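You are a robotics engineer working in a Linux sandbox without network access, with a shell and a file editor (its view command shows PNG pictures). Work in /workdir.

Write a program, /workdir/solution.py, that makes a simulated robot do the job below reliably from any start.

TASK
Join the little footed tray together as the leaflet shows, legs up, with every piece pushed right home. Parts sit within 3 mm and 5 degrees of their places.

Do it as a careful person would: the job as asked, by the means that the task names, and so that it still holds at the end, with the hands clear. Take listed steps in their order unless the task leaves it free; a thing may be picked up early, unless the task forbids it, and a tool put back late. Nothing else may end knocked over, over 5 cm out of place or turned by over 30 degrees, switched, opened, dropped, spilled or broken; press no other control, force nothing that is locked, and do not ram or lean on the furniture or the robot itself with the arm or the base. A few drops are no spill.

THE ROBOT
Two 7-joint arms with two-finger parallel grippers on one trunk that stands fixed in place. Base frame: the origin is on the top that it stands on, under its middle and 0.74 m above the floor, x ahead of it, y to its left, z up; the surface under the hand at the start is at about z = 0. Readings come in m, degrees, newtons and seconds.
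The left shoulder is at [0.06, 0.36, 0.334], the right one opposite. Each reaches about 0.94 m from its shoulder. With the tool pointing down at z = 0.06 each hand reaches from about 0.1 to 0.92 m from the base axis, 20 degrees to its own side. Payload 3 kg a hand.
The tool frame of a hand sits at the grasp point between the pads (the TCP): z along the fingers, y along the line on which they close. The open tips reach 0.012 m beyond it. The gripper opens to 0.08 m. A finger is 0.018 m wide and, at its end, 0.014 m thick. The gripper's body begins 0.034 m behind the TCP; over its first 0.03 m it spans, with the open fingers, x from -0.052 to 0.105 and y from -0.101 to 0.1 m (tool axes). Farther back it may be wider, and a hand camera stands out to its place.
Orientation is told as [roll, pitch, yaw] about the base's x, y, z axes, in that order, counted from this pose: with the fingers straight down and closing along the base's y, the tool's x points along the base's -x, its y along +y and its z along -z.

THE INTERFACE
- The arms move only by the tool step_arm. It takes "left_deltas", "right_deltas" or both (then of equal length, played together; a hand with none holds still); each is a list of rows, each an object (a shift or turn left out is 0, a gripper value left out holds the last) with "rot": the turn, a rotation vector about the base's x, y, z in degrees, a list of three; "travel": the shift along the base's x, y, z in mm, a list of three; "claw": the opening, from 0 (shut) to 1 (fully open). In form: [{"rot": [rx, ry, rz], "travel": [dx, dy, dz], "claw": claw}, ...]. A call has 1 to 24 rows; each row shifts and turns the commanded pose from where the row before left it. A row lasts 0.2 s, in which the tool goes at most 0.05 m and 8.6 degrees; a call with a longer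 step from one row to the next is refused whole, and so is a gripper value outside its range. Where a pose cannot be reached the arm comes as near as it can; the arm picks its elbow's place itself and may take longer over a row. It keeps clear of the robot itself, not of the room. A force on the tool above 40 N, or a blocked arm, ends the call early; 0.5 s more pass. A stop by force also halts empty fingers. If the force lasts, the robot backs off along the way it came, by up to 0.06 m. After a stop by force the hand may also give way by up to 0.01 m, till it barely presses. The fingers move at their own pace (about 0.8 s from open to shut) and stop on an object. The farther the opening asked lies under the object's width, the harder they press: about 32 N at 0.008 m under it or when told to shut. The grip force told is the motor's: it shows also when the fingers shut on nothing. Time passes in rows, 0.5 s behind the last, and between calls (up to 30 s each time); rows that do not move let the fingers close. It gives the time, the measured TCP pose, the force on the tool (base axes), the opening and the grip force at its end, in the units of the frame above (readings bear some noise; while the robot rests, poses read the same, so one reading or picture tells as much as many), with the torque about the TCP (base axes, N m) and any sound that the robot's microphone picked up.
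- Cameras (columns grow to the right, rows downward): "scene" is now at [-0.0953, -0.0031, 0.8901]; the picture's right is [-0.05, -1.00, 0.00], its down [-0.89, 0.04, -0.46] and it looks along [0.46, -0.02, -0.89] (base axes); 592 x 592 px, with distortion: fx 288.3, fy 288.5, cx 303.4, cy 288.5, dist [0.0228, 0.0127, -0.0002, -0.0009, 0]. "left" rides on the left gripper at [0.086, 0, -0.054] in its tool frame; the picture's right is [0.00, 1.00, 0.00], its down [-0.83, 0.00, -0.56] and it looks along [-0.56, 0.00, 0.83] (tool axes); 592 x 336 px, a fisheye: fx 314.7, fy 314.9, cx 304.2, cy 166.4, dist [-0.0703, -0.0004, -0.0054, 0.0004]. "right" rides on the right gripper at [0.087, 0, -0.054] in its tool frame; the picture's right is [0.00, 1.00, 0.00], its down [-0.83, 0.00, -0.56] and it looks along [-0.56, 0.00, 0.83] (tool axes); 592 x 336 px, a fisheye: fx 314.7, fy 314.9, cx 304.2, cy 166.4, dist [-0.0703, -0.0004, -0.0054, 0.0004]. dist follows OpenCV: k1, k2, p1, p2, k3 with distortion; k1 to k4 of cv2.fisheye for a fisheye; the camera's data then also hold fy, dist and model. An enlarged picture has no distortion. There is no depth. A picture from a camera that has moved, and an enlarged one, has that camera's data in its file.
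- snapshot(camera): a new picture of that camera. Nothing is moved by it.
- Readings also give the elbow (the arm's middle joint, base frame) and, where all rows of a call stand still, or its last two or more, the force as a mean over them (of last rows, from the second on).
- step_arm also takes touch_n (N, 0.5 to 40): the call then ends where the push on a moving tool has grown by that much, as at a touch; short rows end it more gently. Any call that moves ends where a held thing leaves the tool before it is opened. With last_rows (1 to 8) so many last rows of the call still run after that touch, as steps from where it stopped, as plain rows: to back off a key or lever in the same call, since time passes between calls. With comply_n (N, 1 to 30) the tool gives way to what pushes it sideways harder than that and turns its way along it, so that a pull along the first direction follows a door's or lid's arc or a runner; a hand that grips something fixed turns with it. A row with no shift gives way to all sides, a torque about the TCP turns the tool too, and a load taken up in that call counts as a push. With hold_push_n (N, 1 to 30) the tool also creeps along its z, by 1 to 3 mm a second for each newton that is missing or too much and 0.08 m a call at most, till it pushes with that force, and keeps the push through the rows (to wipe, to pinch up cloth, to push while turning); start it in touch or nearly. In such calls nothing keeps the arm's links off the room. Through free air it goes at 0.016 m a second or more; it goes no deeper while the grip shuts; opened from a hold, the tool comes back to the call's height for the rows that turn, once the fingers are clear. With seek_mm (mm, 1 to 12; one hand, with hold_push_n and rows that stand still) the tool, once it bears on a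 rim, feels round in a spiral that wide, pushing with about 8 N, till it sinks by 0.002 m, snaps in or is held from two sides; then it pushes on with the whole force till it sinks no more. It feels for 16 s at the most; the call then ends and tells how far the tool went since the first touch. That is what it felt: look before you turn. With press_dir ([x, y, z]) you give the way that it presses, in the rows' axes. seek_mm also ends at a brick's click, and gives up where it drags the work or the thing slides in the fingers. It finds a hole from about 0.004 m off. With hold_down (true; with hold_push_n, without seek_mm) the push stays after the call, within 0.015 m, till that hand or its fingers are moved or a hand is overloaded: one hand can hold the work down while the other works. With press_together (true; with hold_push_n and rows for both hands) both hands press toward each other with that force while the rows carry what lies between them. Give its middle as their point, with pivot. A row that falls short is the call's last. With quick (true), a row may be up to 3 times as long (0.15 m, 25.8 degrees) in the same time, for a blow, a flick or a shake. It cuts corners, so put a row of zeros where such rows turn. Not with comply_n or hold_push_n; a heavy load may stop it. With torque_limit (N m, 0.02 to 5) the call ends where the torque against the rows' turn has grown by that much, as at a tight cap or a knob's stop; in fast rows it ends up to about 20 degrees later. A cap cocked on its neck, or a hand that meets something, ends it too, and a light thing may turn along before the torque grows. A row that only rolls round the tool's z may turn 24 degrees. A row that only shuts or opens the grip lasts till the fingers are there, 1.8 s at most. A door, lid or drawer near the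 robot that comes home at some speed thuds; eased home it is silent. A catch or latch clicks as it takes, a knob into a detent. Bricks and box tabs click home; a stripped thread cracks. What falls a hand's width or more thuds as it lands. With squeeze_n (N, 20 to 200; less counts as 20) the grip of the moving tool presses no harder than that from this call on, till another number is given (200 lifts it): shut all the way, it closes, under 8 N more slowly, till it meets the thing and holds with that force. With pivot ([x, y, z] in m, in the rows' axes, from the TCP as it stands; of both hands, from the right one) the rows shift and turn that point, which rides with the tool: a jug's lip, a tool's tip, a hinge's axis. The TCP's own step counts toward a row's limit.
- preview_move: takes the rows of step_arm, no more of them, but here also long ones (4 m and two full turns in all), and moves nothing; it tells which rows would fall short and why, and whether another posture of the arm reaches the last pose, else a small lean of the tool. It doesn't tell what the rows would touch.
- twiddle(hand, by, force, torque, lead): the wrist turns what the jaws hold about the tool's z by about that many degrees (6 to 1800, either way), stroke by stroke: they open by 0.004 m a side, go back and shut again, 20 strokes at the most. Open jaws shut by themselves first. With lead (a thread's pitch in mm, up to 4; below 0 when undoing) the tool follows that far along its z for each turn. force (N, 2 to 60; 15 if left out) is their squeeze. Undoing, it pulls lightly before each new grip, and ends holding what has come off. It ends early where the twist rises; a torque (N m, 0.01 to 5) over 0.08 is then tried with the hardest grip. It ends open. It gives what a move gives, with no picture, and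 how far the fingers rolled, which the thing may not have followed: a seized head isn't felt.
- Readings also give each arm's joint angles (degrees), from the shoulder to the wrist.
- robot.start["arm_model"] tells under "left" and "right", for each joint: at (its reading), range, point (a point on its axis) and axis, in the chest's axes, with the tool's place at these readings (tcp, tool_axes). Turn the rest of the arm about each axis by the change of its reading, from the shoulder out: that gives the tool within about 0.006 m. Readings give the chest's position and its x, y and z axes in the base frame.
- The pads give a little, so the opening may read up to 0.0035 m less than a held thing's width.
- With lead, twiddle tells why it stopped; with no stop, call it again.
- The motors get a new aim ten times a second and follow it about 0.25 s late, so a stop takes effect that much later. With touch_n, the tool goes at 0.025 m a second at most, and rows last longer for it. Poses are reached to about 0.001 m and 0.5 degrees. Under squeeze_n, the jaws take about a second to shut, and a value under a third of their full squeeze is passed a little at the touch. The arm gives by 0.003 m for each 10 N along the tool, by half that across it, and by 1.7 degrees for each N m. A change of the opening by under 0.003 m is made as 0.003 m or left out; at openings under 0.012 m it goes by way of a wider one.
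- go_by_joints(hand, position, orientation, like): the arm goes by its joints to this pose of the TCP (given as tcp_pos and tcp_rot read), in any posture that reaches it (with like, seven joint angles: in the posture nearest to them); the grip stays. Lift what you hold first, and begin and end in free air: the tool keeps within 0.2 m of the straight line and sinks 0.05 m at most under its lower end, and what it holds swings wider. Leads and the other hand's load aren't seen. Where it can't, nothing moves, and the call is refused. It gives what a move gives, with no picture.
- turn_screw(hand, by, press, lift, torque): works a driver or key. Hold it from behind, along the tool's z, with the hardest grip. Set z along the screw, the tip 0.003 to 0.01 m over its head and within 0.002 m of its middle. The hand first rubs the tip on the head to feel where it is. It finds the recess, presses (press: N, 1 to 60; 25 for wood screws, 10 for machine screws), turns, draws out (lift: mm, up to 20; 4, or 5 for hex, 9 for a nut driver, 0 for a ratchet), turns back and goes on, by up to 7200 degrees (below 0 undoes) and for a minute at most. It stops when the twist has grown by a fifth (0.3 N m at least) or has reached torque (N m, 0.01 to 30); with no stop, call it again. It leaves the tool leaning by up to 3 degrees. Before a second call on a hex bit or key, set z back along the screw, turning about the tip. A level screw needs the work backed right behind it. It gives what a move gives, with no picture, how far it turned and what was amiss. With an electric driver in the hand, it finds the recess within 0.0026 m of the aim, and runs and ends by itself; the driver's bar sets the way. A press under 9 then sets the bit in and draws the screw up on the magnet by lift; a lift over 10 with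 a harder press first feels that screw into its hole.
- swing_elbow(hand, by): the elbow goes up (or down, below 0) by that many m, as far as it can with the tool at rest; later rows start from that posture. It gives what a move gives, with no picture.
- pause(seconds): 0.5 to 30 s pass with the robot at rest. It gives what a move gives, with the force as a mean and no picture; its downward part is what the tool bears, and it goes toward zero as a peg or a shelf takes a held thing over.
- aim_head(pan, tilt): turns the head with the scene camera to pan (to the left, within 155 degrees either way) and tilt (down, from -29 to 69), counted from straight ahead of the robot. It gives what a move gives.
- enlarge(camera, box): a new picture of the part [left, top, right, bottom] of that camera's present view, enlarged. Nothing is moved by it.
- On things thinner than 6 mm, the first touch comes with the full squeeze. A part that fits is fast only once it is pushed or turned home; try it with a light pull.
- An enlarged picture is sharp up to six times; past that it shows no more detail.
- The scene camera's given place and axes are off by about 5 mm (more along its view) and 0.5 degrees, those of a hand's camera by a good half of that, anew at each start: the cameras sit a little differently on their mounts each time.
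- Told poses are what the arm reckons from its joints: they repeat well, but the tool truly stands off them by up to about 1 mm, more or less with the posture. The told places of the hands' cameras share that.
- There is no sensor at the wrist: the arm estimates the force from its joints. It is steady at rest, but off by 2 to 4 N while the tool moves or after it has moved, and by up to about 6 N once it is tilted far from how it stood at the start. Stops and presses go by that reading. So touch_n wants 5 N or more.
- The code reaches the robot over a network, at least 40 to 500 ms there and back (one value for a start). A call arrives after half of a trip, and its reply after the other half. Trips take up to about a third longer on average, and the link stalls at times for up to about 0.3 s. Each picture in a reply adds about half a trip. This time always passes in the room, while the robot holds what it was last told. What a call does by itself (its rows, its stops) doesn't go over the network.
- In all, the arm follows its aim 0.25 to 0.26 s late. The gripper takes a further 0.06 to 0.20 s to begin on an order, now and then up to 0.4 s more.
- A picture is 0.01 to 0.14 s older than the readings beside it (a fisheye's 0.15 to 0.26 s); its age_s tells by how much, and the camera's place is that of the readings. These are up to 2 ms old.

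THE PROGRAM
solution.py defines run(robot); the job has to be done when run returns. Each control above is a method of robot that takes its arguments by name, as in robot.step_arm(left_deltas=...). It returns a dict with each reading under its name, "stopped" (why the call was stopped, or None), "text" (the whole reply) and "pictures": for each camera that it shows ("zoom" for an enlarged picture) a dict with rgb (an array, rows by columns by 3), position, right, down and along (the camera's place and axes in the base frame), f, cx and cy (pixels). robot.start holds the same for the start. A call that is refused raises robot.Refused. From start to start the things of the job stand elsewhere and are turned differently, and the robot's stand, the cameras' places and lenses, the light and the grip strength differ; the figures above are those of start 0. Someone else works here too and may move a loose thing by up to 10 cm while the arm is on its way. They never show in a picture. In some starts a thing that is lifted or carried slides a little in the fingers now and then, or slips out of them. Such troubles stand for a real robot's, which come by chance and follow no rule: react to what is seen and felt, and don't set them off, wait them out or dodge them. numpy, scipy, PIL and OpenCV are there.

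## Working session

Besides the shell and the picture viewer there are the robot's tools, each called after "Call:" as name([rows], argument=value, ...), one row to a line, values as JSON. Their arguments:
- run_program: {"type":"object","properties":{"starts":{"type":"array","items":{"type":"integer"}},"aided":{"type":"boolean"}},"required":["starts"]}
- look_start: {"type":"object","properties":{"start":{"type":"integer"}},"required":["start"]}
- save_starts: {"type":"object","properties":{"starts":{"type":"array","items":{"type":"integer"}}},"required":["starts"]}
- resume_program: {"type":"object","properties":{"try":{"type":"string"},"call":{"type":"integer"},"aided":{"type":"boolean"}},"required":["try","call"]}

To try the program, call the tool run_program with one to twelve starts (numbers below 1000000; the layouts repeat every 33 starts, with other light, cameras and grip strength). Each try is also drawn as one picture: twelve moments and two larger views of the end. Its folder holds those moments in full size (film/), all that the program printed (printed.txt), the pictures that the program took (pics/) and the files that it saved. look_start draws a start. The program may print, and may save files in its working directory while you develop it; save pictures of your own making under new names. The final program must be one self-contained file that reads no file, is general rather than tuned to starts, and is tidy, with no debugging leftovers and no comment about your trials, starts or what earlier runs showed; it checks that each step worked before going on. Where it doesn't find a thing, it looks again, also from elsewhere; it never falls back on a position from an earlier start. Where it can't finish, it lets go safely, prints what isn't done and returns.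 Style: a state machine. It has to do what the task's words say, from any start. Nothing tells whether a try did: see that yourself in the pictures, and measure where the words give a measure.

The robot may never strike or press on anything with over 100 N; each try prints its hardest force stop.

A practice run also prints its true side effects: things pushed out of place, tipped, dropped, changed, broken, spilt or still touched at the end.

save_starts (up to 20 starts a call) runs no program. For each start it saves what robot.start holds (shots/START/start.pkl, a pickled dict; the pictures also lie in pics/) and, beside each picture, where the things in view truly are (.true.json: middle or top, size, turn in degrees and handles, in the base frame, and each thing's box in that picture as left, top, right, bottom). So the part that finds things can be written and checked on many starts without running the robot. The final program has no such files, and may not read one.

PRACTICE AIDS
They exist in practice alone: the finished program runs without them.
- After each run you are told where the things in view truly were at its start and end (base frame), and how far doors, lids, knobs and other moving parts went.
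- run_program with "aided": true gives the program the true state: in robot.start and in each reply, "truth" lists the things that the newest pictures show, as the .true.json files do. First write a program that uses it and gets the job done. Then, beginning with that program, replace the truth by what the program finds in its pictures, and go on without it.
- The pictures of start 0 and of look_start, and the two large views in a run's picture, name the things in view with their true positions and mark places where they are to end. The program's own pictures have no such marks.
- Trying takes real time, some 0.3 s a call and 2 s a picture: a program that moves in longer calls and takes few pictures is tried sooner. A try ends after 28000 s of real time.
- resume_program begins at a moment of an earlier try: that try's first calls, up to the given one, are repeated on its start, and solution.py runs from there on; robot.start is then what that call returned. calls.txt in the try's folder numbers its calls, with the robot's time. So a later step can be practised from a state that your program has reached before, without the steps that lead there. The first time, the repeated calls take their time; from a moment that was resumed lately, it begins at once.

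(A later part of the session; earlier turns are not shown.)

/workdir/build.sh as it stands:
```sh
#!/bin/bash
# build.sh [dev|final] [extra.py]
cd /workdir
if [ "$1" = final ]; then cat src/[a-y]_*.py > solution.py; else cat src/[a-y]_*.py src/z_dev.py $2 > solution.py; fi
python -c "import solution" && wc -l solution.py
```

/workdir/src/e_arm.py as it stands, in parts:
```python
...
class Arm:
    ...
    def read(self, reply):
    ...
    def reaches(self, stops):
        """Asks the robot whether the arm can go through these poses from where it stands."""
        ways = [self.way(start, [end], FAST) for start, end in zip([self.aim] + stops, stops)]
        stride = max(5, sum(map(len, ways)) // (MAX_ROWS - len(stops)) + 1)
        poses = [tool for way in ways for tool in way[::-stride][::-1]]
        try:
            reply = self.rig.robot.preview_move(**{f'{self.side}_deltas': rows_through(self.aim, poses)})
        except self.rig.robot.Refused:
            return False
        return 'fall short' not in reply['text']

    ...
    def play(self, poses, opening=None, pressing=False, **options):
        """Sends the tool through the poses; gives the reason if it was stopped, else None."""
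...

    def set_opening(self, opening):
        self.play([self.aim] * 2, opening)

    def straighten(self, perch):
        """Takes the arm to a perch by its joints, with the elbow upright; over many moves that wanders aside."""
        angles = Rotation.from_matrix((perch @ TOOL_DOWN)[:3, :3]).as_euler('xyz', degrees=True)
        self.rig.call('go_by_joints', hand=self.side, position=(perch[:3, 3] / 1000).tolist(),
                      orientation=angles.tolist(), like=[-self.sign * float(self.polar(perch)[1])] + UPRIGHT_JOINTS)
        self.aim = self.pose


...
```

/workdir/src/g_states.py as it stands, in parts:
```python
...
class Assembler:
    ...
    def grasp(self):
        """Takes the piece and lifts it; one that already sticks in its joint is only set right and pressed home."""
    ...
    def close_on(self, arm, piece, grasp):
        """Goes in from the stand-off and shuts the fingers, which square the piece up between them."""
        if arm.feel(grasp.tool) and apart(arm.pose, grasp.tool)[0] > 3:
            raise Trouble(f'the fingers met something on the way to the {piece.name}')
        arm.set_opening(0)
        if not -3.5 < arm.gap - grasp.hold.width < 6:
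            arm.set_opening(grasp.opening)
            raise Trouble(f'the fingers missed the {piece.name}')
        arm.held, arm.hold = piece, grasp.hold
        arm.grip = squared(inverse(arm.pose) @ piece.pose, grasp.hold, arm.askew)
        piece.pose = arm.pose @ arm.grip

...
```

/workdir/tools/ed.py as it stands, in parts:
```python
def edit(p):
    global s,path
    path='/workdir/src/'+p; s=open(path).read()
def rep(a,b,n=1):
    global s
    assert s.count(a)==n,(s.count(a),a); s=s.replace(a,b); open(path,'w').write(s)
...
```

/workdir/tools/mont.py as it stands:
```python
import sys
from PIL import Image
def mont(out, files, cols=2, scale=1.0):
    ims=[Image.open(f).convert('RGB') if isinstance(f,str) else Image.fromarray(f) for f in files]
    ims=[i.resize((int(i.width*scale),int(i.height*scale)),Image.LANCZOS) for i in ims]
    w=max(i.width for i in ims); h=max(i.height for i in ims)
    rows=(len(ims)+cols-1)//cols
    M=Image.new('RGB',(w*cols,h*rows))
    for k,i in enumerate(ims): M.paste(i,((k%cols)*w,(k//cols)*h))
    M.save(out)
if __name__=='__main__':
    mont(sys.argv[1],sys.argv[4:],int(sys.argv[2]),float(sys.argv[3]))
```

```bash
cd /workdir && for i in 042 043 044 045 046 047 048; do echo "== $i"; sed -n '/^def wait/,$p' runs/${i}_start146/solution.py | tail -n +2 | head -24; tail -n 8 runs/${i}_start146/printed.txt | cut -c1-200; done
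```

```text
== 042
down 685.3 [648.   60.2 106.5] [-2.0, 1.8, 2.8] ['heard: thud, thud, thud, thud']
BOOM
== 043
def main():
    show('start',R.start)
    for k in range(7):
        mv('down',[0,0,-12.5/7],touch_n=9); wait()
    for k in range(15):
        mv('up',[0,0,12.5],3,True); mv('down',[0,0,-12.5],7,k>1,touch_n=9); wait()
down 685.9 [647.8  60.2 114.2] [0.0, 1.0, -0.3] []
down 688.7 [647.7  60.3 111.7] [-0.3, 1.4, -0.7] []
down 691.6 [647.9  60.4 110.1] [0.1, 1.2, -0.9] []
down 694.5 [648.1  60.5 108.6] [0.2, 0.7, -0.9] []
down 697.4 [647.9  60.7 107.1] [0.0, 0.5, -0.4] []
down 700.2 [648.   60.6 106.6] [-0.9, 1.1, 3.6] []
down 705.6 [647.5  60.2 106.5] [-0.8, 2.3, 4.1] []
down 711.1 [647.5  60.2 106.4] [0.2, 1.3, 2.3] []
== 044
def main():
    mv('down',[0,0,-12.3],7,touch_n=9); wait()
    rng=np.random.default_rng(1); at=np.zeros(3)
    toB=np.array([-0.66,-0.75,0]); toC=np.array([-0.75,0.66,0])
    for k in range(60):
        a,b=rng.uniform(-1.2,1.2,2).round(1); new=a*toB+b*toC
        R.step_arm(left_deltas=[{'travel':[0,0,6.15]}]*2+[{'travel':(new-at).tolist()}]); at=new
        try: mv('down',[0,0,-12.3],7,True,touch_n=9); mv('press',[0,0,0],1,True)
        except StopIteration: print('at',k,a,b); raise
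        z=R.pause(seconds=0.5)['left_tcp_pos'][2]
        if k%15==0: print(k,a,b,z)
down 684.3 [647.7  60.4 106.5] [-2.0, 1.9, 3.0] []
wait 686.1 [647.8  60.4 106.5] [-1.9, 1.8, 2.8] ['heard: thud, thud, thud, thud']
BOOM
== 045
def main():
    mv('aside',[0.66*0.9,0.75*0.9,0]); mv('down',[0,0,-12.5],7,touch_n=9); wait()
aside 683.1 [647.5  61.5 117.4] [-0.2, 1.0, 0.2] []
down 685.3 [647.9  61.  106.6] [-1.7, 2.3, 4.7] []
== 046
def main():
    R.pause(seconds=3); mv('down',[0,0,-12.5],7,touch_n=9); wait()
down 688.1 [648.2  60.3 106.7] [-1.2, 0.1, 4.0] []
wait 690.0 [648.2  60.3 106.7] [-1.1, 0.0, 4.2] ['heard: thud, thud, thud']
BOOM
== 047
def main():
    mv('down',[0,0,-12.5*5/7],5,touch_n=9); wait()
    mv('rest',[0,0,-12.5*2/7],2,touch_n=9); wait()
    mv('press',[0,0,-3],4); wait()
    mv('unload',[0,0,4],2); wait()
    for d in ([-0.66,-0.75,0],[0.75,-0.66,0],[-0.75,0.66,0],[0.66,0.75,0]):
        mv('side',np.array(d)*2.5,3); wait(); mv('back',np.array(d)*-2.5,3,True); wait()
down 683.9 [647.6  60.6 108.6] [-0.7, 1.0, -0.9] []
rest 687.0 [648.   60.2 106.8] [-1.0, 1.4, 2.5] []
press 690.4 [648.2  59.9 106.8] [-3.4, 3.2, 10.3] []
unload 693.5 [647.7  60.1 106.8] [-0.6, 1.7, 2.4] []
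side 696.8 [646.7  59.2 107. ] [2.7, 2.8, 2.9] []
side 703.3 [648.5  58.8 106.5] [-1.1, 3.0, 4.0] []
wait 705.1 [648.5  58.7 106.5] [-0.9, 2.8, 3.9] ['heard: thud, thud, thud, thud']
BOOM
== 048
def main():
    mv('aside',[-0.66*0.9,-0.75*0.9,0]); mv('down',[0,0,-12.5],7,touch_n=9); wait()
aside 683.1 [646.6  59.7 117.5] [0.3, 1.7, -0.2] []
down 685.3 [647.3  60.2 106.6] [-0.5, 2.8, 4.5] []
```

```bash
cd /workdir && cp -r src src_v11 && python - <<'EOF'
import json,glob,os
for f in sorted(glob.glob('runs/050_start119/pics/*_zoom.json'))[50:84]:
    j=json.load(open(f)); print(os.path.basename(f)[:3],j['position'],end=' | ')
EOF
echo; awk '$2>430 && $2<640' runs/050_start119/calls.txt | awk '{printf "%s:%s:%s ",$1,$2,$4}' | sed 's/step_arm/s/g; s/preview_move/pv/g; s/pause/p/g; s/enlarge/E/g; s/go_by_joints/J/g'; python -c "
import json;print(json.load(open(__import__('glob').glob('/workdir/shots/0/pics/*scene.true.json')[0]))[:2])" | cut -c1-900
```

```text
300 [-0.0865, -0.0103, 0.8998] | 304 [0.5502, 0.4403, 0.2297] | 313 [0.5857, 0.1189, 0.2097] | 314 [-0.0865, -0.0103, 0.8998] | 327 [0.5848, 0.117, 0.2417] | 328 [-0.0865, -0.0103, 0.8998] | 335 [0.4978, -0.4956, 0.2278] | 344 [0.6621, -0.1888, 0.2082] | 345 [-0.0865, -0.0103, 0.8998] | 357 [0.6609, -0.1858, 0.2396] | 358 [-0.0865, -0.0103, 0.8998] | 362 [0.7069, 0.0479, 0.3722] | 367 [0.4655, -0.2648, 0.3724] | 371 [0.3697, 0.0931, 0.3721] | 379 [0.4733, -0.2688, 0.2079] | 388 [0.4156, -0.1585, 0.2099] | 389 [-0.0865, -0.0103, 0.8998] | 401 [0.4161, -0.1587, 0.2124] | 402 [-0.0865, -0.0103, 0.8998] | 410 [0.5012, 0.3074, 0.2453] | 418 [0.6323, 0.0398, 0.2502] | 419 [-0.0865, -0.0103, 0.8998] | 432 [0.6, 0.0323, 0.2437] | 433 [-0.0865, -0.0103, 0.8998] | 441 [0.3698, 0.0909, 0.3727] | 445 [0.4655, -0.2669, 0.3725]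 | 450 [0.707, 0.0462, 0.3726] | 457 [0.4772, -0.5656, 0.2094] | 466 [0.4416, -0.1669, 0.223] | 467 [-0.0865, -0.0103, 0.8998] | 479 [0.4415, -0.1609, 0.2692] | 480 [-0.0865, -0.0103, 0.8998] | 486 [0.5251, 0.3166, 0.2076] | 495 [0.5998, 0.054, 0.2268] | 
238:430.5:p 239:430.6:E 240:432.4:s 241:435.8:s 242:437.3:s 243:438.7:s 244:438.8:pv 245:442.3:s 246:443.4:p 247:443.5:E 248:443.9:E 249:445.4:s 250:447.1:s 251:448.7:s 252:449.6:s 253:451.6:s 254:453.0:s 255:454.0:s 256:455.2:s 257:457.3:s 258:458.7:s 259:459.8:p 260:459.9:E 261:460.3:E 262:460.9:pv 263:464.1:s 264:465.2:p 265:465.4:E 266:467.4:s 267:470.8:s 268:472.2:s 269:473.7:s 270:473.9:pv 271:478.1:s 272:479.2:p 273:479.4:E 274:479.7:E 275:481.2:s 276:483.0:s 277:484.6:s 278:485.4:s 279:487.5:s 280:488.9:s 281:489.9:s 282:491.8:s 283:493.8:s 284:495.2:s 285:496.3:p 286:496.5:E 287:496.8:E 288:497.5:pv 289:502.9:s 290:504.1:s 291:504.2:pv 292:507.7:s 293:508.9:p 294:509.0:E 295:510.8:s 296:514.2:s 297:515.6:s 298:517.1:s 299:517.2:pv 300:521.7:s 301:522.8:p 302:522.9:E 303:523.3:E 304:524.8:s 305:526.6:s 306:528.2:s 307:529.0:s 308:531.0:s 309:532.5:s 310:533.5:s 311:534.7:s 312:536.7:s 313:538.2:s 314:539.3:p 315:539.4:E 316:539.8:E 317:540.4:pv 318:544.3:s 319:545.4:p 320:545.5:E 321:545.7:pv 322:550.4:s 323:551.6:p 324:551.7:E 325:551.9:pv 326:556.1:s 327:557.2:p 328:557.4:E 329:561.9:pv 330:567.4:s 331:568.4:s 332:570.4:J 333:570.6:pv 334:574.2:s 335:575.3:p 336:575.4:E 337:577.6:s 338:583.5:s 339:585.0:s 340:586.4:s 341:586.5:pv 342:591.2:s 343:592.3:p 344:592.4:E 345:592.8:E 346:594.3:s 347:595.2:s 348:596.9:s 349:597.7:s 350:602.5:s 351:604.0:s 352:605.0:s 353:606.2:s 354:608.2:s 355:609.7:s 356:610.8:p 357:610.9:E 358:611.3:E 359:612.0:pv 360:616.8:s 361:617.9:pv 362:623.4:s 363:624.2:s 364:625.3:p 365:625.4:E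 366:626.8:s 367:633.5:s 368:635.0:s 369:636.4:s 370:636.6:pv Traceback (most recent call last):
  File "<string>", line 2, in <module>
    import json;print(json.load(open(__import__('glob').glob('/workdir/shots/0/pics/*scene.true.json')[0]))[:2])
                      ~~~~~~~~~~~~~~~~~~~~~~~~~~~~~~~~~~~~~~~~~~~~~~~~~~~~~~~~~~~~~~~~~~~~~~~~~~~~~~~~~~~~~^^^^
KeyError: slice(None, 2, None)
```

```bash
cd /workdir && cat > /tmp/cyc.py <<'EOF'
import numpy as np, time
from scipy.spatial.transform import Rotation as Ro
BIAS=(1.5,1.5); TWIST=0.0; LIMIT=420; SEED=1
def run(R):
    t0=time.time(); rng=np.random.default_rng(SEED)
    c=np.array([522.,-59.]); yaw=14.04
    r=R.pause(seconds=0.5); at=np.array(r['right_tcp_pos'])*1000; rot=Ro.from_euler('xyz',r['right_tcp_rot'],degrees=True)
    st=dict(at=at,rot=rot)
    def go(pts,**k):
        rows=[]
        for p,y,claw,step in pts:
            q=Ro.from_euler('z',y,degrees=True); d=np.array(p)-st['at']; w=(q*st['rot'].inv()).as_rotvec(degrees=True)
            n=int(max(np.linalg.norm(d)/step,np.linalg.norm(w)/8))+1
            for i in range(n): rows.append(dict(travel=(d/n).tolist(),rot=(w/n).tolist(),claw=claw))
            st['at']=np.array(p,float); st['rot']=q
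        for i in range(0,len(rows),24):
            r=R.step_arm(right_deltas=rows[i:i+24],**k)
            if r['stopped'] or 'heard' in r['text']: raise StopIteration(str(r['stopped'])+[l for l in r['text'].split('\n')+['heard'] if 'heard' in l][0])
        return r
    def W(x,y,z):
        a=np.radians(yaw); return [c[0]+x*np.cos(a)-y*np.sin(a),c[1]+x*np.sin(a)+y*np.cos(a),z]
    n=0; hy=yaw+90; O=0.42
    try:
        go([([at[0],at[1],185],r['right_tcp_rot'][2],O,40)])
        while time.time()-t0<LIMIT:
            for sx,sy in ((1,-1),(1,1),(-1,1),(-1,-1)):
                x,y=103*sx,70*sy; n+=1; stage='go'
                go([([*st['at'][:2],160],st['rot'].as_euler('xyz',degrees=True)[2],O,30),(W(x,y,160),hy,O,45),(W(x,y,160),hy,O,45),(W(x,y,107),hy,O,25),(W(x,y,107),hy,O,25),(W(x,y,107),hy,O,25)])
                stage='close'; r=go([(W(x,y,107),hy,0,25)]*2)
                if abs(r['right_finger_gap']*1000-16)>1.5: raise StopIteration('gap %s'%r['right_finger_gap'])
                b=np.array(BIAS)*(sx,sy); tw=hy+TWIST*rng.choice([-1,1]); s=rng.choice([-2,2]); stage='wiggle'
                r=go([(W(x,y,110),hy,0,5),(W(x+s,y,110),hy,0,2.1),(W(x-s,y,110),hy,0,2.1),(W(x,y,110),hy,0,2.1),(W(x,y,110),tw,0,5),(W(x+b[0],y+b[1],108.5),tw,0,2),(W(x+b[0],y+b[1],103),tw,0,2),(W(x+b[0],y+b[1],103),tw,0,2),(W(x+b[0],y+b[1],106.5),tw,0,4)])
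                f=r['right_force']; stage='open'
                go([(W(x+b[0],y+b[1],106.5),tw,O,4)]*2)
            hy=yaw+(0 if hy>yaw+45 else 90)
            if n%8==0:
                go([([*st['at'][:2],200],tw,O,40)])
                T=R.snapshot(camera='scene')['truth']; T=T if isinstance(T,list) else T.get('things',T)
                P=[t for t in T if 'panel' in str(t.get('name',''))]
                if n==8: print(P[:1] or str(T)[:600])
                if P: print(n,'%.0fs'%(time.time()-t0),P[0].get('middle'),f)
        print('no event in',n,'visits')
    except StopIteration as e:
        print('EVENT at visit',n,(sx,sy),stage,e,'%.0fs'%(time.time()-t0))
        R.step_arm(right_deltas=[dict(claw=O)]*2); R.pause(seconds=1)
EOF
cp /tmp/cyc.py solution.py; python -c "
import json;print(str(json.load(open(__import__('glob').glob('/workdir/shots/0/pics/*scene.true.json')[0])))[:700])"
```

```text
{'time_s': 0.0, 'things': [{'name': 'footed tray panel', 'centre': [0.533, -0.062, 0.01], 'size': [0.27, 0.204, 0.02], 'yaw': 89.0, 'tilt': 0, 'foot_top_z': [0.0, 0.02], 'box': [275, 223, 351, 273]}, {'name': 'square leg', 'centre': [0.578, -0.252, 0.07], 'size': [0.022, 0.022, 0.121], 'yaw': 91.0, 'tilt': 0, 'foot_top_z': [0.01, 0.131], 'box': [358, 212, 368, 237]}, {'name': 'square leg', 'centre': [0.549, 0.153, 0.07], 'size': [0.022, 0.022, 0.121], 'yaw': 84.0, 'tilt': 0, 'foot_top_z': [0.01, 0.131], 'box': [246, 224, 256, 248]}, {'name': 'square leg', 'centre': [0.582, -0.452, 0.07], 'size': [0.022, 0.022, 0.121], 'yaw': 91.0, 'tilt': 0, 'foot_top_z': [0.01, 0.131], 'box': [410, 209, 426
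```

Call:
resume_program(try="050_start119", call=314, aided=true)

```text
start 119: the program ran to its end; ended at 850 s after 138 calls; force stops 0; side effects: none; picture: runs/051_start119/film.png
truly, at the start (base frame, m): footed tray panel middle [0.522, -0.059, 0.01], turned 14.0 degrees; square leg middle [0.536, -0.281, 0.07], turned 103.0 degrees; square leg middle [0.568, 0.156, 0.07], turned 94.0 degrees; square leg middle [0.582, -0.475, 0.07], turned 103.0 degrees; square leg middle [0.556, 0.356, 0.07], turned 94.0 degrees; long apron middle [0.611, -0.366, 0.028], turned 103.0 degrees; short apron middle [0.666, -0.353, 0.028], turned 103.0 degrees; long stretcher middle [0.504, -0.391, 0.022], turned 103.0 degrees; foot runner middle [0.458, -0.477, 0.021], turned -77.0 degrees; long apron middle [0.615, 0.259, 0.028], turned 94.0 degrees; short apron middle [0.672, 0.263, 0.028], turned 94.0 degrees; long stretcher middle [0.505, 0.252, 0.022], turned 94.0 degrees; foot runner middle [0.467, 0.221, 0.02], turned 95.0 degrees; first footed tray board middle [0.557, -0.378, 0.009], turned 103.0 degrees; second footed tray board middle [0.56, 0.256, 0.009], turned 94.0 degrees
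truly, at the end (base frame, m): footed tray panel middle [0.518, -0.062, 0.01], turned 14.0 degrees; square leg middle [0.435, -0.155, 0.072], turned 104.0 degrees; square leg middle [0.401, -0.019, 0.072], turned 104.0 degrees; square leg middle [0.635, -0.105, 0.072], turned -166.0 degrees; square leg middle [0.601, 0.032, 0.072], turned 104.0 degrees; long apron middle [0.535, -0.129, 0.032], turned 14.0 degrees; short apron middle [0.418, -0.087, 0.032], turned 104.0 degrees; long stretcher middle [0.504, -0.391, 0.022], turned 103.0 degrees; foot runner middle [0.458, -0.477, 0.021], turned -77.0 degrees; long apron middle [0.501, 0.006, 0.032], turned 14.0 degrees; short apron middle [0.618, -0.037, 0.032], turned 104.0 degrees; long stretcher middle [0.505, 0.252, 0.022], turned 94.0 degrees; foot runner middle [0.467, 0.221, 0.019], turned 95.0 degrees; footed tray leaflet middle [0.22, 0.027, 0.133], turned 99.0 degrees; first footed tray board middle [0.557, -0.378, 0.009], turned 103.0 degrees
[{'name': 'footed tray panel', 'centre': [0.522, -0.059, 0.01], 'size': [0.27, 0.204, 0.02], 'yaw': 14.0, 'tilt': 0, 'foot_top_z': [0.0, 0.02]}]
8 101s None [0.1, 2.2, 2.1]
16 200s None [2.1, 2.2, 1.3]
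24 314s None [1.7, 3.3, 0.6]
32 431s None [0.7, 2.8, 2.7]
no event in 32 visits
```

```bash
cd /workdir && cat > solution.py <<'EOF'
import numpy as np, pickle
def run(R):
    def show(tag,r): print(tag,r['clock'],r['right_tcp_pos'],r['right_tcp_rot'],r['right_force'],r['right_torque'],r['right_finger_gap'],r['stopped'],[l for l in r['text'].split('\n') if 'heard' in l])
    show('start',R.start); show('pause',R.pause(seconds=0.5))
    a=R.enlarge(camera='right',box=[128,0,464,336])
    for k in range(2):
        show('up',R.step_arm(right_deltas=[dict(travel=[0,0,10])]*2,touch_n=12)); show('pause',R.pause(seconds=0.5))
        R.enlarge(camera='right',box=[128,0,464,336]); R.snapshot(camera='scene')
    show('down',R.step_arm(right_deltas=[dict(travel=[0,0,-4])]*10,touch_n=8))
    show('open',R.step_arm(right_deltas=[dict(claw=0.4)]*2))
    R.enlarge(camera='right',box=[128,0,464,336])
EOF
```

```text
(no output)
```

Call:
resume_program(try="050_start115", call=534)

```text
start 115: the program ran to its end; ended at 1170 s after 13 calls; force stops 1, the hardest at 126 N; side effects: sb leg1 on the floor; sb leg2 on the floor; sb long1 on the floor; picture: runs/052_start115/film.png
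truly, at the start (base frame, m): footed tray panel middle [0.556, 0.029, 0.01], turned 169.0 degrees; square leg middle [0.58, -0.193, 0.07], turned 92.0 degrees; square leg middle [0.552, 0.255, 0.07], turned 86.0 degrees; square leg middle [0.586, -0.393, 0.07], turned 92.0 degrees; square leg middle [0.565, 0.454, 0.07], turned 86.0 degrees; long apron middle [0.636, -0.291, 0.028], turned 92.0 degrees; short apron middle [0.693, -0.289, 0.028], turned 92.0 degrees; long stretcher middle [0.526, -0.295, 0.022], turned 92.0 degrees; foot runner middle [0.465, -0.297, 0.023], turned 92.0 degrees; long apron middle [0.611, 0.351, 0.028], turned 86.0 degrees; short apron middle [0.668, 0.347, 0.028], turned 86.0 degrees; long stretcher middle [0.502, 0.358, 0.022], turned 86.0 degrees; foot runner middle [0.414, 0.272, 0.015], turned 112.0 degrees; first footed tray board middle [0.581, -0.293, 0.009], turned 92.0 degrees; second footed tray board middle [0.556, 0.354, 0.009], turned 86.0 degrees; footed tray leaflet middle [0.234, 0.075, 0.133], turned 92.0 degrees
truly, at the end (base frame, m): footed tray panel middle [0.627, -0.047, 0.01], turned 180.0 degrees; square leg middle [0.511, -0.117, 0.072], turned 90.0 degrees; square leg middle [1.096, -0.487, -0.729], turned 177.0 degrees; square leg middle [1.173, -1.303, -0.729], turned 18.0 degrees; square leg middle [0.565, 0.454, 0.07], turned 86.0 degrees; long apron middle [0.386, -0.207, 0.009], turned 26.0 degrees; short apron middle [0.491, -0.352, 0.034], turned 158.0 degrees; long stretcher middle [0.526, -0.295, 0.022], turned 92.0 degrees; foot runner middle [0.467, -0.297, 0.023], turned 94.0 degrees; long apron middle [0.95, -0.066, -0.736], turned 15.0 degrees; short apron middle [0.408, 0.188, 0.004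], turned 130.0 degrees; long stretcher middle [0.501, 0.358, 0.022], turned 86.0 degrees; foot runner middle [0.413, 0.275, 0.015], turned 113.0 degrees; footed tray leaflet middle [0.234, 0.075, 0.133], turned 92.0 degrees; first footed tray board middle [0.581, -0.293, 0.009], turned 92.0 degrees; second footed tray board middle [0.556, 0.354, 0.009], turned 86.0 degrees
start 1154.8 [0.4307, -0.0188, 0.1047] [0.0, 0.4, 88.4] [-0.3, 1.7, -1.1] [0.06, -0.06, 0.11] 0.0208 stopped in row 1 (right hand): the force on the tool passed its limit at 126 N (the readings are from after the stop); the commanded pose is now the measured one ['heard: thud, thud']
pause 1156.2 [0.4308, -0.0189, 0.1046] [0.1, 0.4, 88.3] [-0.3, 1.6, -1.0] [0.06, -0.06, 0.12] 0.0384 None ['heard: thud, thud, thud, thud']
up 1158.4 [0.4301, -0.0191, 0.1244] [0.1, 0.4, 88.3] [-0.9, 1.3, -1.8] [0.06, -0.12, -0.01] 0.0384 None []
pause 1159.8 [0.4301, -0.0189, 0.1242] [0.1, 0.4, 88.3] [-0.8, 1.4, -1.8] [0.06, -0.13, -0.01] 0.0384 None []
up 1162.5 [0.4303, -0.0192, 0.1446] [0.1, 0.4, 88.3] [-0.4, 2.1, -1.3] [-0.09, -0.07, -0.12] 0.0384 None []
pause 1163.9 [0.4302, -0.019, 0.1445] [0.1, 0.4, 88.3] [-0.5, 2.1, -1.2] [-0.08, -0.07, -0.13] 0.0384 None []
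down 1167.9 [0.4311, -0.0185, 0.1046] [0.1, 0.4, 88.4] [-0.2, 2.3, 0.8] [0.07, -0.1, 0.15] 0.0384 None []
open 1169.3 [0.431, -0.0185, 0.1046] [0.1, 0.4, 88.3] [-0.1, 2.3, 0.9] [0.07, -0.1, 0.14] 0.0325 None []
```

```bash
cd /workdir && grep -h "passed its limit\|blocked" runs/0[23]*/log.txt | cut -c1-220 | head; grep -n "set_opening" src/*.py; python - <<'EOF'
exec(open('tools/ed.py').read())
edit('e_arm.py')
rep('''    def set_opening(self, opening):
        self.play([self.aim] * 2, opening)
''','''    def set_opening(self, opening):
        """Moves the fingers alone; tells whether that was stopped."""
        return self.play([self.aim] * 2, opening) is not None
''')
edit('g_states.py')
rep('''        arm.set_opening(0)
        if not -3.5 < arm.gap - grasp.hold.width < 6:
''','''        if arm.set_opening(0) or not -3.5 < arm.gap - grasp.hold.width < 6:
''')
EOF
python - <<'EOF'
import glob,re
# any stop reported by a closing move (the first plain move after the way in) in the dev logs?
n=0
for f in sorted(glob.glob('/workdir/runs/0[23]*/log.txt')):
    L=open(f).read().split('\n'); st=None
    for i,l in enumerate(L):
        if l.startswith('['): st=l.split(']')[0][1:]
        if st in('grasp','hand_over') and 'stopped' in l and 'touch' not in l and 'push' not in l and not l.startswith('Setback'): n+=1; print(f.split('/')[-2],st,l[:230])
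print(n)
EOF
```

```text
    r [ 598.6 -284.7   37.3] [  5.   14.8 106. ] F[-2.  -3.2 -0.8] gap 0.0 j[-12  34  22] stops so far: 1, the hardest at 50 N | stopped in row 2 (right hand): the force on the tool passed its limit at 50 N (the readings
Setback: the right arm was stopped: stopped in row 2 (right hand): the arm was blocked (upper arm on something outside); the commanded pose is now the measured one.
    l [216.2  58.2  42.6] [  -0.2   -0.1 -111.3] F[-1.6 -0.6  0.4] gap 0.0 j[25 14 26] stops so far: 1, the hardest at 52 N | stopped in row 10 (left hand): the force on the tool passed its limit at 52 N (the readings ar
    l [564.  -72.9 278.9] [ -10.   -73.6 -104.9] F[-1.1  1.4 -0.9] gap 26.0 j[-35  78  83] the left forearm leant on something, up to 43 N | hardest press of base, trunk or arm so far: 42 N | stops so far: 1 | stopped in
Setback: the left arm was stopped: stopped in row 6 (left hand): the arm was blocked (forearm on something outside); the commanded pose is now the measured one.
src/e_arm.py:215:    def set_opening(self, opening):
src/g_states.py:308:        arm.set_opening(0)
src/g_states.py:310:            arm.set_opening(grasp.opening)
src/g_states.py:318:        arm.set_opening(arm.gap + 14)
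020_start1 grasp     l [434.3 469.2  20.6] [ -0.5   0.2 -75. ] F[-2.6  0.1  0. ] gap 42.0 j[-20  20   2] stopped in row 12 (left hand): the force on the tool changed by as much as was asked; the commanded pose now lies on the row's line, as far al
022_start14 hand_over     r [321.4  75.8 130.9] [-18.3   2.3 157.5] F[-1.1 -1.9  0.1] gap 0.0 j[33 13 21] stopped in row 6 (right hand): the held thing left the tool; the commanded pose is now the measured one
024_start26 grasp     r [ 598.6 -284.7   37.3] [  5.   14.8 106. ] F[-2.  -3.2 -0.8] gap 0.0 j[-12  34  22] stops so far: 1, the hardest at 50 N | stopped in row 2 (right hand): the force on the tool passed its limit at 50 N (the readings are from 
025_start31 grasp     l [582.8 353.3  28.4] [-13.9  44.  -53.2] F[-3.2  1.7  2.6] gap 36.0 j[12 48 -6] stopped in row 15 (left hand): the force on the tool changed by as much as was asked; the commanded pose now lies on the row's line, as far along
025_start31 grasp     l [580.2 353.2  26.6] [ -8.8  44.6 -49.8] F[-2.1  0.3  2.1] gap 36.4 j[-13  50  25] stopped in row 15 (left hand): the force on the tool changed by as much as was asked; the commanded pose now lies on the row's line, as far al
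028_start36 grasp     r [ 406.  -447.5   43.7] [ -2.9 -14.9 102.1] F[ 2.3 -0.4  0.9] gap 0.0 j[-44  14  27] stopped in row 2 (right hand): the held thing left the tool; the commanded pose is now the measured one
028_start38 hand_over     r [414.9  56.7 244.1] [-45.    0.3 143.5] F[-1.2 -1.3 -1.1] gap 20.1 j[114   8 -56] heard: thud | stopped in row 20 (right hand): the held thing left the tool; the commanded pose is now the measured one
029_start50 grasp     r [ 405.  -222.4   23.5] [ -1.4  29.9 -36.3] F[-0.1  0.7  0. ] gap 24.1 j[-19  26  31] stopped in row 14 (right hand): the force on the tool changed by as much as was asked; the commanded pose now lies on the row's line, as fa
030_start63 grasp     r [399.  294.7  22. ] [-14.6  -0.1  95.6] F[ 0.7 -0.6  0.6] gap 34.7 j[46 59 24] stopped in row 12 (right hand): the force on the tool changed by as much as was asked; the commanded pose now lies on the row's line, as far alon
038_start90 hand_over     l [149.  663.3 110.2] [-0.4 44.8 94.3] F[ 0.  -0.9 -2.3] gap 0.0 j[-67  12 -12] stopped in row 3 (left hand): the held thing left the tool; the commanded pose is now the measured one
039_start113 hand_over     l [564.  -72.9 278.9] [ -10.   -73.6 -104.9] F[-1.1  1.4 -0.9] gap 26.0 j[-35  78  83] the left forearm leant on something, up to 43 N | hardest press of base, trunk or arm so far: 42 N | stops so far: 1 | stopped in row 6 (le
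11
```

```bash
cd /workdir && ./build.sh final && awk 'length>120' solution.py | wc -l && cp solution.py /tmp/final_d.py && rm -rf src_v11 && cp -r src src_v11 && diff /tmp/final_b.py solution.py
```

```text
2097 solution.py
0
648a649,659
> def unveiled(views, thing, scenery):
>     """How well the pictures show the edges that the thing would hide if it were there, 0 to 1."""
>     others, matches = [other for other in scenery if other is not thing], []
>     for edges in visible_edges(views, others, others):
>         edges.scan(3)
>         eye = edges.view.pose[:3, 3]
>         behind = cast(eye, unit(edges.points - eye), [thing])[0] < np.linalg.norm(edges.points - eye, axis=1) - 3
>         matches += list(edges.likelihoods(np.zeros(len(behind)), 1.1).max(1)[behind])
>     return sum(matches) / max(len(matches), 15)
> 
> 
1055c1066,1067
<         self.play([self.aim] * 2, opening)
---
>         """Moves the fingers alone; tells whether that was stopped."""
>         return self.play([self.aim] * 2, opening) is not None
1690a1703,1707
>     def stays_joined(self, views, piece):
>         """Whether a joined piece that is hard to make out still shows better than the gap it would leave."""
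>         scenery = self.bench.things()
>         return piece.place is not None and agreement(views, [piece], scenery) > 1.3 * unveiled(views, piece, scenery)
> 
1718c1735
<                 piece.lost = not self.locate_piece(views, piece)
---
>                 piece.lost = not (self.locate_piece(views, piece) or self.stays_joined(views, piece))
1857,1858c1874
<         arm.set_opening(0)
<         if not -3.5 < arm.gap - grasp.hold.width < 6:
---
>         if arm.set_opening(0) or not -3.5 < arm.gap - grasp.hold.width < 6:
```

Call:
run_program(starts=[121,124,125,126,127,128])

```text
start 121: the program ran to its end; ended at 921 s after 520 calls; force stops 0; side effects: none; picture: runs/053_start121/film.png
truly, at the start (base frame, m): footed tray panel middle [0.521, 0.025, 0.01], turned -173.0 degrees; square leg middle [0.562, -0.152, 0.07], turned 92.0 degrees; square leg middle [0.58, 0.209, 0.07], turned 91.0 degrees; square leg middle [0.569, -0.352, 0.07], turned 92.0 degrees; square leg middle [0.575, 0.409, 0.07], turned 91.0 degrees; long apron middle [0.618, -0.25, 0.028], turned 92.0 degrees; short apron middle [0.675, -0.248, 0.028], turned 92.0 degrees; long stretcher middle [0.508, -0.254, 0.022], turned 92.0 degrees; foot runner middle [0.408, -0.323, 0.012], turned -82.0 degrees; long apron middle [0.63, 0.31, 0.028], turned 91.0 degrees; short apron middle [0.687, 0.312, 0.028], turned 91.0 degrees; long stretcher middle [0.52, 0.308, 0.022], turned 91.0 degrees; foot runner middle [0.459, 0.33, 0.023], turned 88.0 degrees; first footed tray board middle [0.563, -0.252, 0.009], turned 92.0 degrees; second footed tray board middle [0.575, 0.309, 0.009], turned 91.0 degrees; footed tray leaflet middle [0.224, 0.001, 0.133], turned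 97.0 degrees
truly, at the end (base frame, m): footed tray panel middle [0.521, 0.025, 0.01], turned -173.0 degrees; square leg middle [0.632, -0.033, 0.072], turned 97.0 degrees; square leg middle [0.411, 0.082, 0.072], turned 97.0 degrees; square leg middle [0.427, -0.057, 0.072], turned 97.0 degrees; square leg middle [0.615, 0.106, 0.072], turned 97.0 degrees; long apron middle [0.513, 0.094, 0.032], turned 7.0 degrees; short apron middle [0.419, 0.013, 0.032], turned 97.0 degrees; long stretcher middle [0.53, -0.045, 0.081], turned 7.0 degrees; foot runner middle [0.419, 0.013, 0.127], turned 97.0 degrees; long apron middle [0.529, -0.045, 0.032], turned -173.0 degrees; short apron middle [0.623, 0.037, 0.032], turned 96.0 degrees; long stretcher middle [0.513, 0.094, 0.081], turned -173.0 degrees; foot runner middle [0.624, 0.037, 0.127], turned 97.0 degrees
Joined a long apron.
Joined a long apron.
Joined a short apron.
Joined a short apron.
Joined a leg.
Joined a leg.
Joined a leg.
Joined a leg.
Joined a stretcher.
Joined a stretcher.
Joined a foot runner.
Joined a foot runner.
The tray is joined.

start 124: the program ran to its end; ended at 950 s after 505 calls; force stops 0; side effects: none; picture: runs/053_start124/film.png
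truly, at the start (base frame, m): footed tray panel middle [0.52, 0.04, 0.01], turned 90.0 degrees; square leg middle [0.562, -0.155, 0.07], turned 94.0 degrees; square leg middle [0.547, 0.246, 0.07], turned 86.0 degrees; square leg middle [0.575, -0.354, 0.07], turned 94.0 degrees; square leg middle [0.56, 0.446, 0.07], turned 86.0 degrees; long apron middle [0.622, -0.251, 0.028], turned 94.0 degrees; short apron middle [0.678, -0.247, 0.028], turned 94.0 degrees; long stretcher middle [0.512, -0.258, 0.022], turned 94.0 degrees; foot runner middle [0.466, -0.345, 0.02], turned 92.0 degrees; long apron middle [0.607, 0.343, 0.028], turned 86.0 degrees; short apron middle [0.664, 0.339, 0.028], turned 86.0 degrees; long stretcher middle [0.497, 0.35, 0.022], turned 86.0 degrees; foot runner middle [0.436, 0.353, 0.023], turned 86.0 degrees; first footed tray board middle [0.567, -0.255, 0.009], turned 94.0 degrees; second footed tray board middle [0.552, 0.346, 0.009], turned 86.0 degrees
truly, at the end (base frame, m): footed tray panel middle [0.52, 0.04, 0.01], turned 90.0 degrees; square leg middle [0.45, -0.063, 0.072], turned 90.0 degrees; square leg middle [0.45, 0.143, 0.072], turned 90.0 degrees; square leg middle [0.59, -0.063, 0.072], turned 90.0 degrees; square leg middle [0.59, 0.143, 0.072], turned 90.0 degrees; long apron middle [0.59, 0.04, 0.032], turned 90.0 degrees; short apron middle [0.52, 0.143, 0.032], turned 0.0 degrees; long stretcher middle [0.591, 0.04, 0.081], turned 90.0 degrees; foot runner middle [0.521, -0.063, 0.127], turned 0.0 degrees; long apron middle [0.45, 0.04, 0.032], turned 90.0 degrees; short apron middle [0.52, -0.063, 0.032], turned -180.0 degrees; long stretcher middle [0.451, 0.04, 0.081], turned 90.0 degrees; foot runner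 middle [0.521, 0.143, 0.127], turned -180.0 degrees
Setback: the right arm was stopped: stopped in row 3 (right hand): the held thing left the tool; the commanded pose is now the measured one.
Joined a long apron.
Joined a long apron.
Joined a short apron.
Joined a short apron.
Joined a leg.
Joined a leg.
Joined a leg.
Joined a leg.
Joined a stretcher.
Joined a stretcher.
Joined a foot runner.
Joined a foot runner.
The tray is joined.

start 125: the program ran to its end; ended at 763 s after 470 calls; force stops 0; side effects: none; picture: runs/053_start125/film.png
truly, at the start (base frame, m): footed tray panel middle [0.521, 0.027, 0.01], turned 8.0 degrees; square leg middle [0.567, -0.148, 0.07], turned 89.0 degrees; square leg middle [0.564, 0.245, 0.07], turned 93.0 degrees; square leg middle [0.563, -0.348, 0.07], turned 89.0 degrees; square leg middle [0.553, 0.445, 0.07], turned 93.0 degrees; long apron middle [0.618, -0.25, 0.028], turned 89.0 degrees; short apron middle [0.675, -0.251, 0.028], turned 89.0 degrees; long stretcher middle [0.508, -0.247, 0.022], turned 89.0 degrees; foot runner middle [0.425, -0.367, 0.016], turned -116.0 degrees; long apron middle [0.611, 0.348, 0.028], turned 93.0 degrees; short apron middle [0.668, 0.351, 0.028], turned 93.0 degrees; long stretcher middle [0.501, 0.342, 0.022], turned 93.0 degrees; foot runner middle [0.431, 0.383, 0.023], turned -74.0 degrees; first footed tray board middle [0.563, -0.248, 0.009], turned 89.0 degrees; second footed tray board middle [0.556, 0.345, 0.009], turned 93.0 degrees
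truly, at the end (base frame, m): footed tray panel middle [0.521, 0.027, 0.01], turned 8.0 degrees; square leg middle [0.634, -0.027, 0.072], turned 98.0 degrees; square leg middle [0.409, 0.081, 0.072], turned 98.0 degrees; square leg middle [0.43, -0.058, 0.072], turned 98.0 degrees; square leg middle [0.613, 0.111, 0.072], turned 98.0 degrees; long apron middle [0.511, 0.096, 0.032], turned 8.0 degrees; short apron middle [0.419, 0.012, 0.032], turned 98.0 degrees; long stretcher middle [0.532, -0.043, 0.081], turned 8.0 degrees; foot runner middle [0.42, 0.012, 0.127], turned -82.0 degrees; long apron middle [0.531, -0.043, 0.032], turned -172.0 degrees; short apron middle [0.623, 0.042, 0.032], turned 98.0 degrees; long stretcher middle [0.512, 0.096, 0.081], turned -172.0 degrees; foot runner middle [0.623, 0.042, 0.127], turned -81.0 degrees
Joined a long apron.
Joined a long apron.
Joined a short apron.
Joined a short apron.
Joined a leg.
Joined a leg.
Joined a leg.
Joined a leg.
Joined a stretcher.
Joined a stretcher.
Joined a foot runner.
Joined a foot runner.
The tray is joined.

start 126: the program ran to its end; ended at 2846 s after 1531 calls; force stops 0; side effects: none; picture: runs/053_start126/film.png
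truly, at the start (base frame, m): footed tray panel middle [0.492, 0.026, 0.01], turned 173.0 degrees; square leg middle [0.503, -0.176, 0.07], turned 92.0 degrees; square leg middle [0.503, 0.25, 0.07], turned 87.0 degrees; square leg middle [0.511, -0.376, 0.07], turned 92.0 degrees; square leg middle [0.515, 0.45, 0.07], turned 87.0 degrees; long apron middle [0.56, -0.273, 0.028], turned 92.0 degrees; short apron middle [0.617, -0.271, 0.028], turned 92.0 degrees; long stretcher middle [0.45, -0.278, 0.022], turned 92.0 degrees; foot runner middle [0.389, -0.281, 0.023], turned 92.0 degrees; long apron middle [0.562, 0.347, 0.028], turned 87.0 degrees; short apron middle [0.619, 0.343, 0.028], turned 87.0 degrees; long stretcher middle [0.452, 0.353, 0.022], turned 87.0 degrees; foot runner middle [0.391, 0.357, 0.023], turned 87.0 degrees; second footed tray board middle [0.507, 0.35, 0.009], turned 87.0 degrees; first footed tray board middle [0.505, -0.276, 0.009], turned 92.0 degrees; footed tray leaflet middle [0.187, 0.052, 0.133], turned 82.0 degrees
truly, at the end (base frame, m): footed tray panel middle [0.422, 0.044, 0.01], turned 179.0 degrees; square leg middle [0.318, -0.025, 0.072], turned 89.0 degrees; square leg middle [0.526, 0.112, 0.072], turned 89.0 degrees; square leg middle [0.535, -0.028, 0.072], turned 89.0 degrees; square leg middle [0.32, 0.115, 0.072], turned 89.0 degrees; long apron middle [0.421, -0.026, 0.032], turned -1.0 degrees; short apron middle [0.525, 0.042, 0.032], turned 89.0 degrees; long stretcher middle [0.45, -0.278, 0.022], turned 92.0 degrees; foot runner middle [0.389, -0.281, 0.023], turned 92.0 degrees; long apron middle [0.423, 0.114, 0.032], turned 179.0 degrees; short apron middle [0.319, 0.045, 0.032], turned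 89.0 degrees; long stretcher middle [0.452, 0.353, 0.022], turned 87.0 degrees; foot runner middle [0.391, 0.357, 0.023], turned 87.0 degrees
Joined a long apron.
Joined a long apron.
Joined a short apron.
Joined a short apron.
Joined a leg.
Joined a leg.
Joined a leg.
Joined a leg.
Setback: the leg does not come up freely.
Setback: the leg does not come up freely.
Setback: the leg slipped out.
Setback: the fingers missed the leg.
Setback: the fingers met something on the way to the long apron.
Setback: list index out of range.
Setback: list index out of range.
Setback: list index out of range.
Setback: list index out of range.
Setback: list index out of range.
Setback: list index out of range.
Setback: list index out of range.
Setback: list index out of range.
Setback: list index out of range.
Setback: list index out of range.
Setback: list index out of range.
Setback: list index out of range.
Setback: list index out of range.
Setback: list index out of range.
Setback: list index out of range.
Setback: list index out of range.
Setback: list index out of range.
Setback: list index out of range.
Setback: list index out of range.
Setback: list index out of range.
Setback: list index out of range.
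Setback: list index out of range.
Setback: list index out of range.
Setback: list index out of range.
Setback: list index out of range.
Setback: list index out of range.
Setback: list index out of range.
Setback: list index out of range.
Setback: list index out of range.
Setback: list index out of range.
Setback: list index out of range.
Setback: list index out of range.
Setback: list index out of range.
Setback: list index out of range.
Not joined: 2 x stretcher, 2 x foot runner

start 127: the program ran to its end; ended at 1056 s after 602 calls; force stops 0; side effects: none; picture: runs/053_start127/film.png
truly, at the start (base frame, m): footed tray panel middle [0.553, -0.065, 0.01], turned 8.0 degrees; square leg middle [0.566, -0.268, 0.07], turned 83.0 degrees; square leg middle [0.553, 0.135, 0.07], turned 89.0 degrees; square leg middle [0.541, -0.467, 0.07], turned 83.0 degrees; square leg middle [0.556, 0.335, 0.07], turned 89.0 degrees; long apron middle [0.606, -0.374, 0.028], turned 83.0 degrees; short apron middle [0.663, -0.381, 0.028], turned 83.0 degrees; long stretcher middle [0.497, -0.36, 0.022], turned 83.0 degrees; foot runner middle [0.421, -0.295, 0.015], turned 57.0 degrees; long apron middle [0.607, 0.234, 0.028], turned 89.0 degrees; short apron middle [0.664, 0.233, 0.028], turned 89.0 degrees; long stretcher middle [0.497, 0.236, 0.022], turned 89.0 degrees; foot runner middle [0.411, 0.322, 0.015], turned -106.0 degrees; second footed tray board middle [0.552, 0.235, 0.009], turned 89.0 degrees; first footed tray board middle [0.552, -0.367, 0.009], turned 83.0 degrees
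truly, at the end (base frame, m): footed tray panel middle [0.554, -0.065, 0.01], turned 8.0 degrees; square leg middle [0.666, -0.12, 0.072], turned 98.0 degrees; square leg middle [0.442, -0.01, 0.072], turned 98.0 degrees; square leg middle [0.462, -0.149, 0.072], turned 98.0 degrees; square leg middle [0.646, 0.019, 0.072], turned 98.0 degrees; long apron middle [0.564, -0.134, 0.032], turned 8.0 degrees; short apron middle [0.656, -0.051, 0.032], turned 98.0 degrees; long stretcher middle [0.564, -0.134, 0.081], turned 8.0 degrees; foot runner middle [0.656, -0.05, 0.127], turned 98.0 degrees; long apron middle [0.544, 0.004, 0.032], turned -172.0 degrees; short apron middle [0.452, -0.08, 0.032], turned 98.0 degrees; long stretcher middle [0.544, 0.005, 0.081], turned 8.0 degrees; foot runner middle [0.452, -0.08, 0.127], turned -82.0 degrees
Joined a long apron.
Joined a long apron.
Joined a short apron.
Joined a short apron.
Joined a leg.
Joined a leg.
Joined a leg.
Joined a leg.
Joined a stretcher.
Joined a stretcher.
Joined a foot runner.
Joined a foot runner.
The tray is joined.

start 128: the program ran to its end; ended at 1025 s after 488 calls; force stops 0; side effects: none; picture: runs/053_start128/film.png
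truly, at the start (base frame, m): footed tray panel middle [0.471, 0.028, 0.01], turned 80.0 degrees; square leg middle [0.485, -0.199, 0.07], turned 98.0 degrees; square leg middle [0.504, 0.245, 0.07], turned 92.0 degrees; square leg middle [0.514, -0.397, 0.07], turned 98.0 degrees; square leg middle [0.496, 0.445, 0.07], turned 92.0 degrees; long apron middle [0.552, -0.29, 0.028], turned 98.0 degrees; short apron middle [0.608, -0.282, 0.028], turned 98.0 degrees; long stretcher middle [0.443, -0.306, 0.022], turned 98.0 degrees; foot runner middle [0.39, -0.308, 0.023], turned -83.0 degrees; long apron middle [0.553, 0.347, 0.028], turned 92.0 degrees; short apron middle [0.61, 0.35, 0.028], turned 92.0 degrees; long stretcher middle [0.443, 0.343, 0.022], turned 92.0 degrees; foot runner middle [0.37, 0.332, 0.021], turned -73.0 degrees; first footed tray board middle [0.497, -0.298, 0.009], turned 98.0 degrees; second footed tray board middle [0.498, 0.345, 0.009], turned 92.0 degrees
truly, at the end (base frame, m): footed tray panel middle [0.472, 0.028, 0.01], turned 80.0 degrees; square leg middle [0.385, -0.061, 0.072], turned 80.0 degrees; square leg middle [0.559, 0.117, 0.072], turned 80.0 degrees; square leg middle [0.523, -0.086, 0.072], turned 80.0 degrees; square leg middle [0.421, 0.142, 0.072], turned 80.0 degrees; long apron middle [0.541, 0.016, 0.032], turned 80.0 degrees; short apron middle [0.454, -0.073, 0.032], turned 170.0 degrees; long stretcher middle [0.541, 0.016, 0.081], turned 80.0 degrees; foot runner middle [0.454, -0.074, 0.127], turned -10.0 degrees; long apron middle [0.403, 0.04, 0.032], turned 80.0 degrees; short apron middle [0.49, 0.129, 0.032], turned 170.0 degrees; long stretcher middle [0.403, 0.04, 0.081], turned 80.0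 degrees; foot runner middle [0.49, 0.13, 0.127], turned -10.0 degrees
Joined a long apron.
Joined a long apron.
Joined a short apron.
Joined a short apron.
Joined a leg.
Joined a leg.
Joined a leg.
Joined a leg.
Joined a stretcher.
Joined a stretcher.
Joined a foot runner.
Joined a foot runner.
The tray is joined.
```

```bash
cd /workdir; python - <<'EOF'
import json,glob,os
fs=sorted(glob.glob('runs/053_start126/pics/*_zoom.json'),key=lambda f:int(os.path.basename(f).split('_')[0]))
E=[l.split() for l in open('runs/053_start126/calls.txt') if 'enlarge' in l]
for f,e in list(zip(fs,E))[34:100]:
    j=json.load(open(f)); print(os.path.basename(f).split('_')[0],'c'+e[0],e[1],[round(x*1000) for x in j['position']] if j['position'][2]<.8 else 'S',end=' | ')
EOF
```

```text
205 c174 315.6 S | 214 c182 331.5 [625, 431, 211] | 223 c190 348.6 [401, 126, 211] | 224 c191 349.0 S | 237 c203 368.2 [401, 124, 170] | 238 c204 368.6 S | 242 c208 375.1 [644, -125, 374] | 247 c212 381.3 [493, 240, 375] | 251 c216 387.4 [342, -125, 375] | 259 c223 406.2 [506, -260, 228] | 267 c231 418.8 [369, -116, 209] | 268 c232 419.2 S | 281 c244 435.9 [372, -111, 240] | 282 c245 436.4 S | 288 c251 448.8 [507, 336, 231] | 297 c259 461.4 [616, 172, 210] | 298 c260 461.8 S | 308 c270 473.6 [616, 172, 210] | 309 c271 474.0 S | 322 c283 490.4 [614, 168, 241] | 323 c284 490.8 S | 332 c292 505.7 [514, -460, 226] | 340 c300 519.3 [578, -144, 208] | 341 c301 519.7 S | 352 c311 531.6 [578, -143, 209] | 353 c312 532.0 S | 363 c322 544.0 [578, -142, 208] | 364 c323 544.4 S | 374 c333 556.3 [577, -142, 209] | 375 c334 556.7 S | 388 c346 573.5 [575, -139, 239] | 389 c347 573.9 S | 397 c355 588.9 [520, 535, 228] | 406 c363 602.5 [406, 197, 209] | 407 c364 602.9 S | 419 c376 619.6 [411, 194, 241] | 420 c377 620.1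 S | 425 c381 626.5 [645, -125, 375] | 429 c385 632.7 [494, 241, 374] | 433 c389 638.9 [342, -126, 375] | 442 c397 660.3 [513, -41, 231] | 456 c411 688.2 [430, 111, 367] | 460 c415 693.6 [478, -261, 366] | 465 c419 699.0 [826, -118, 366] | 473 c427 728.8 [320, -118, 375] | 478 c431 734.9 [471, 248, 375] | 482 c435 741.1 [622, -118, 375] | 487 c440 754.3 [490, -36, 231] | 507 c459 789.6 [409, 117, 368] | 511 c463 795.0 [458, -256, 368] | 515 c467 800.4 [802, -112, 368] | 525 c476 839.6 [260, -68, 375] | 529 c480 845.8 [501, 247, 375] | 533 c484 851.6 [597, -112, 375] | 542 c492 881.6 [535, -96, 250] | 554 c504 903.1 [771, 15, 367] | 559 c508 909.1 [481, -274, 367] | 563 c512 914.8 [375, 121, 367] | 572 c521 948.5 [248, -65, 376] | 576 c525 954.7 [490, 249, 375] | 581 c529 960.5 [586, -110, 375] | 589 c537 990.4 [638, -23, 235] | 599 c547 1006.4 [787, -26, 366] | 604 c551 1011.7 [489, -256, 366] | 608 c555 1017.5 [383, 140, 367] | 616 c563 1055.3 [515, -25, 210] | 
```

```bash
cd /workdir/runs/053_start126/pics && python ../../../tools/mont.py /tmp/m126.png 4 0.6 340_zoom.png 352_zoom.png 363_zoom.png 374_zoom.png 388_zoom.png 389_zoom.png 407_zoom.png 420_zoom.png 425_zoom.png 429_zoom.png 433_zoom.png 442_zoom.png 456_zoom.png 487_zoom.png 511_zoom.png 542_zoom.png
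```

```text
(no output)
```

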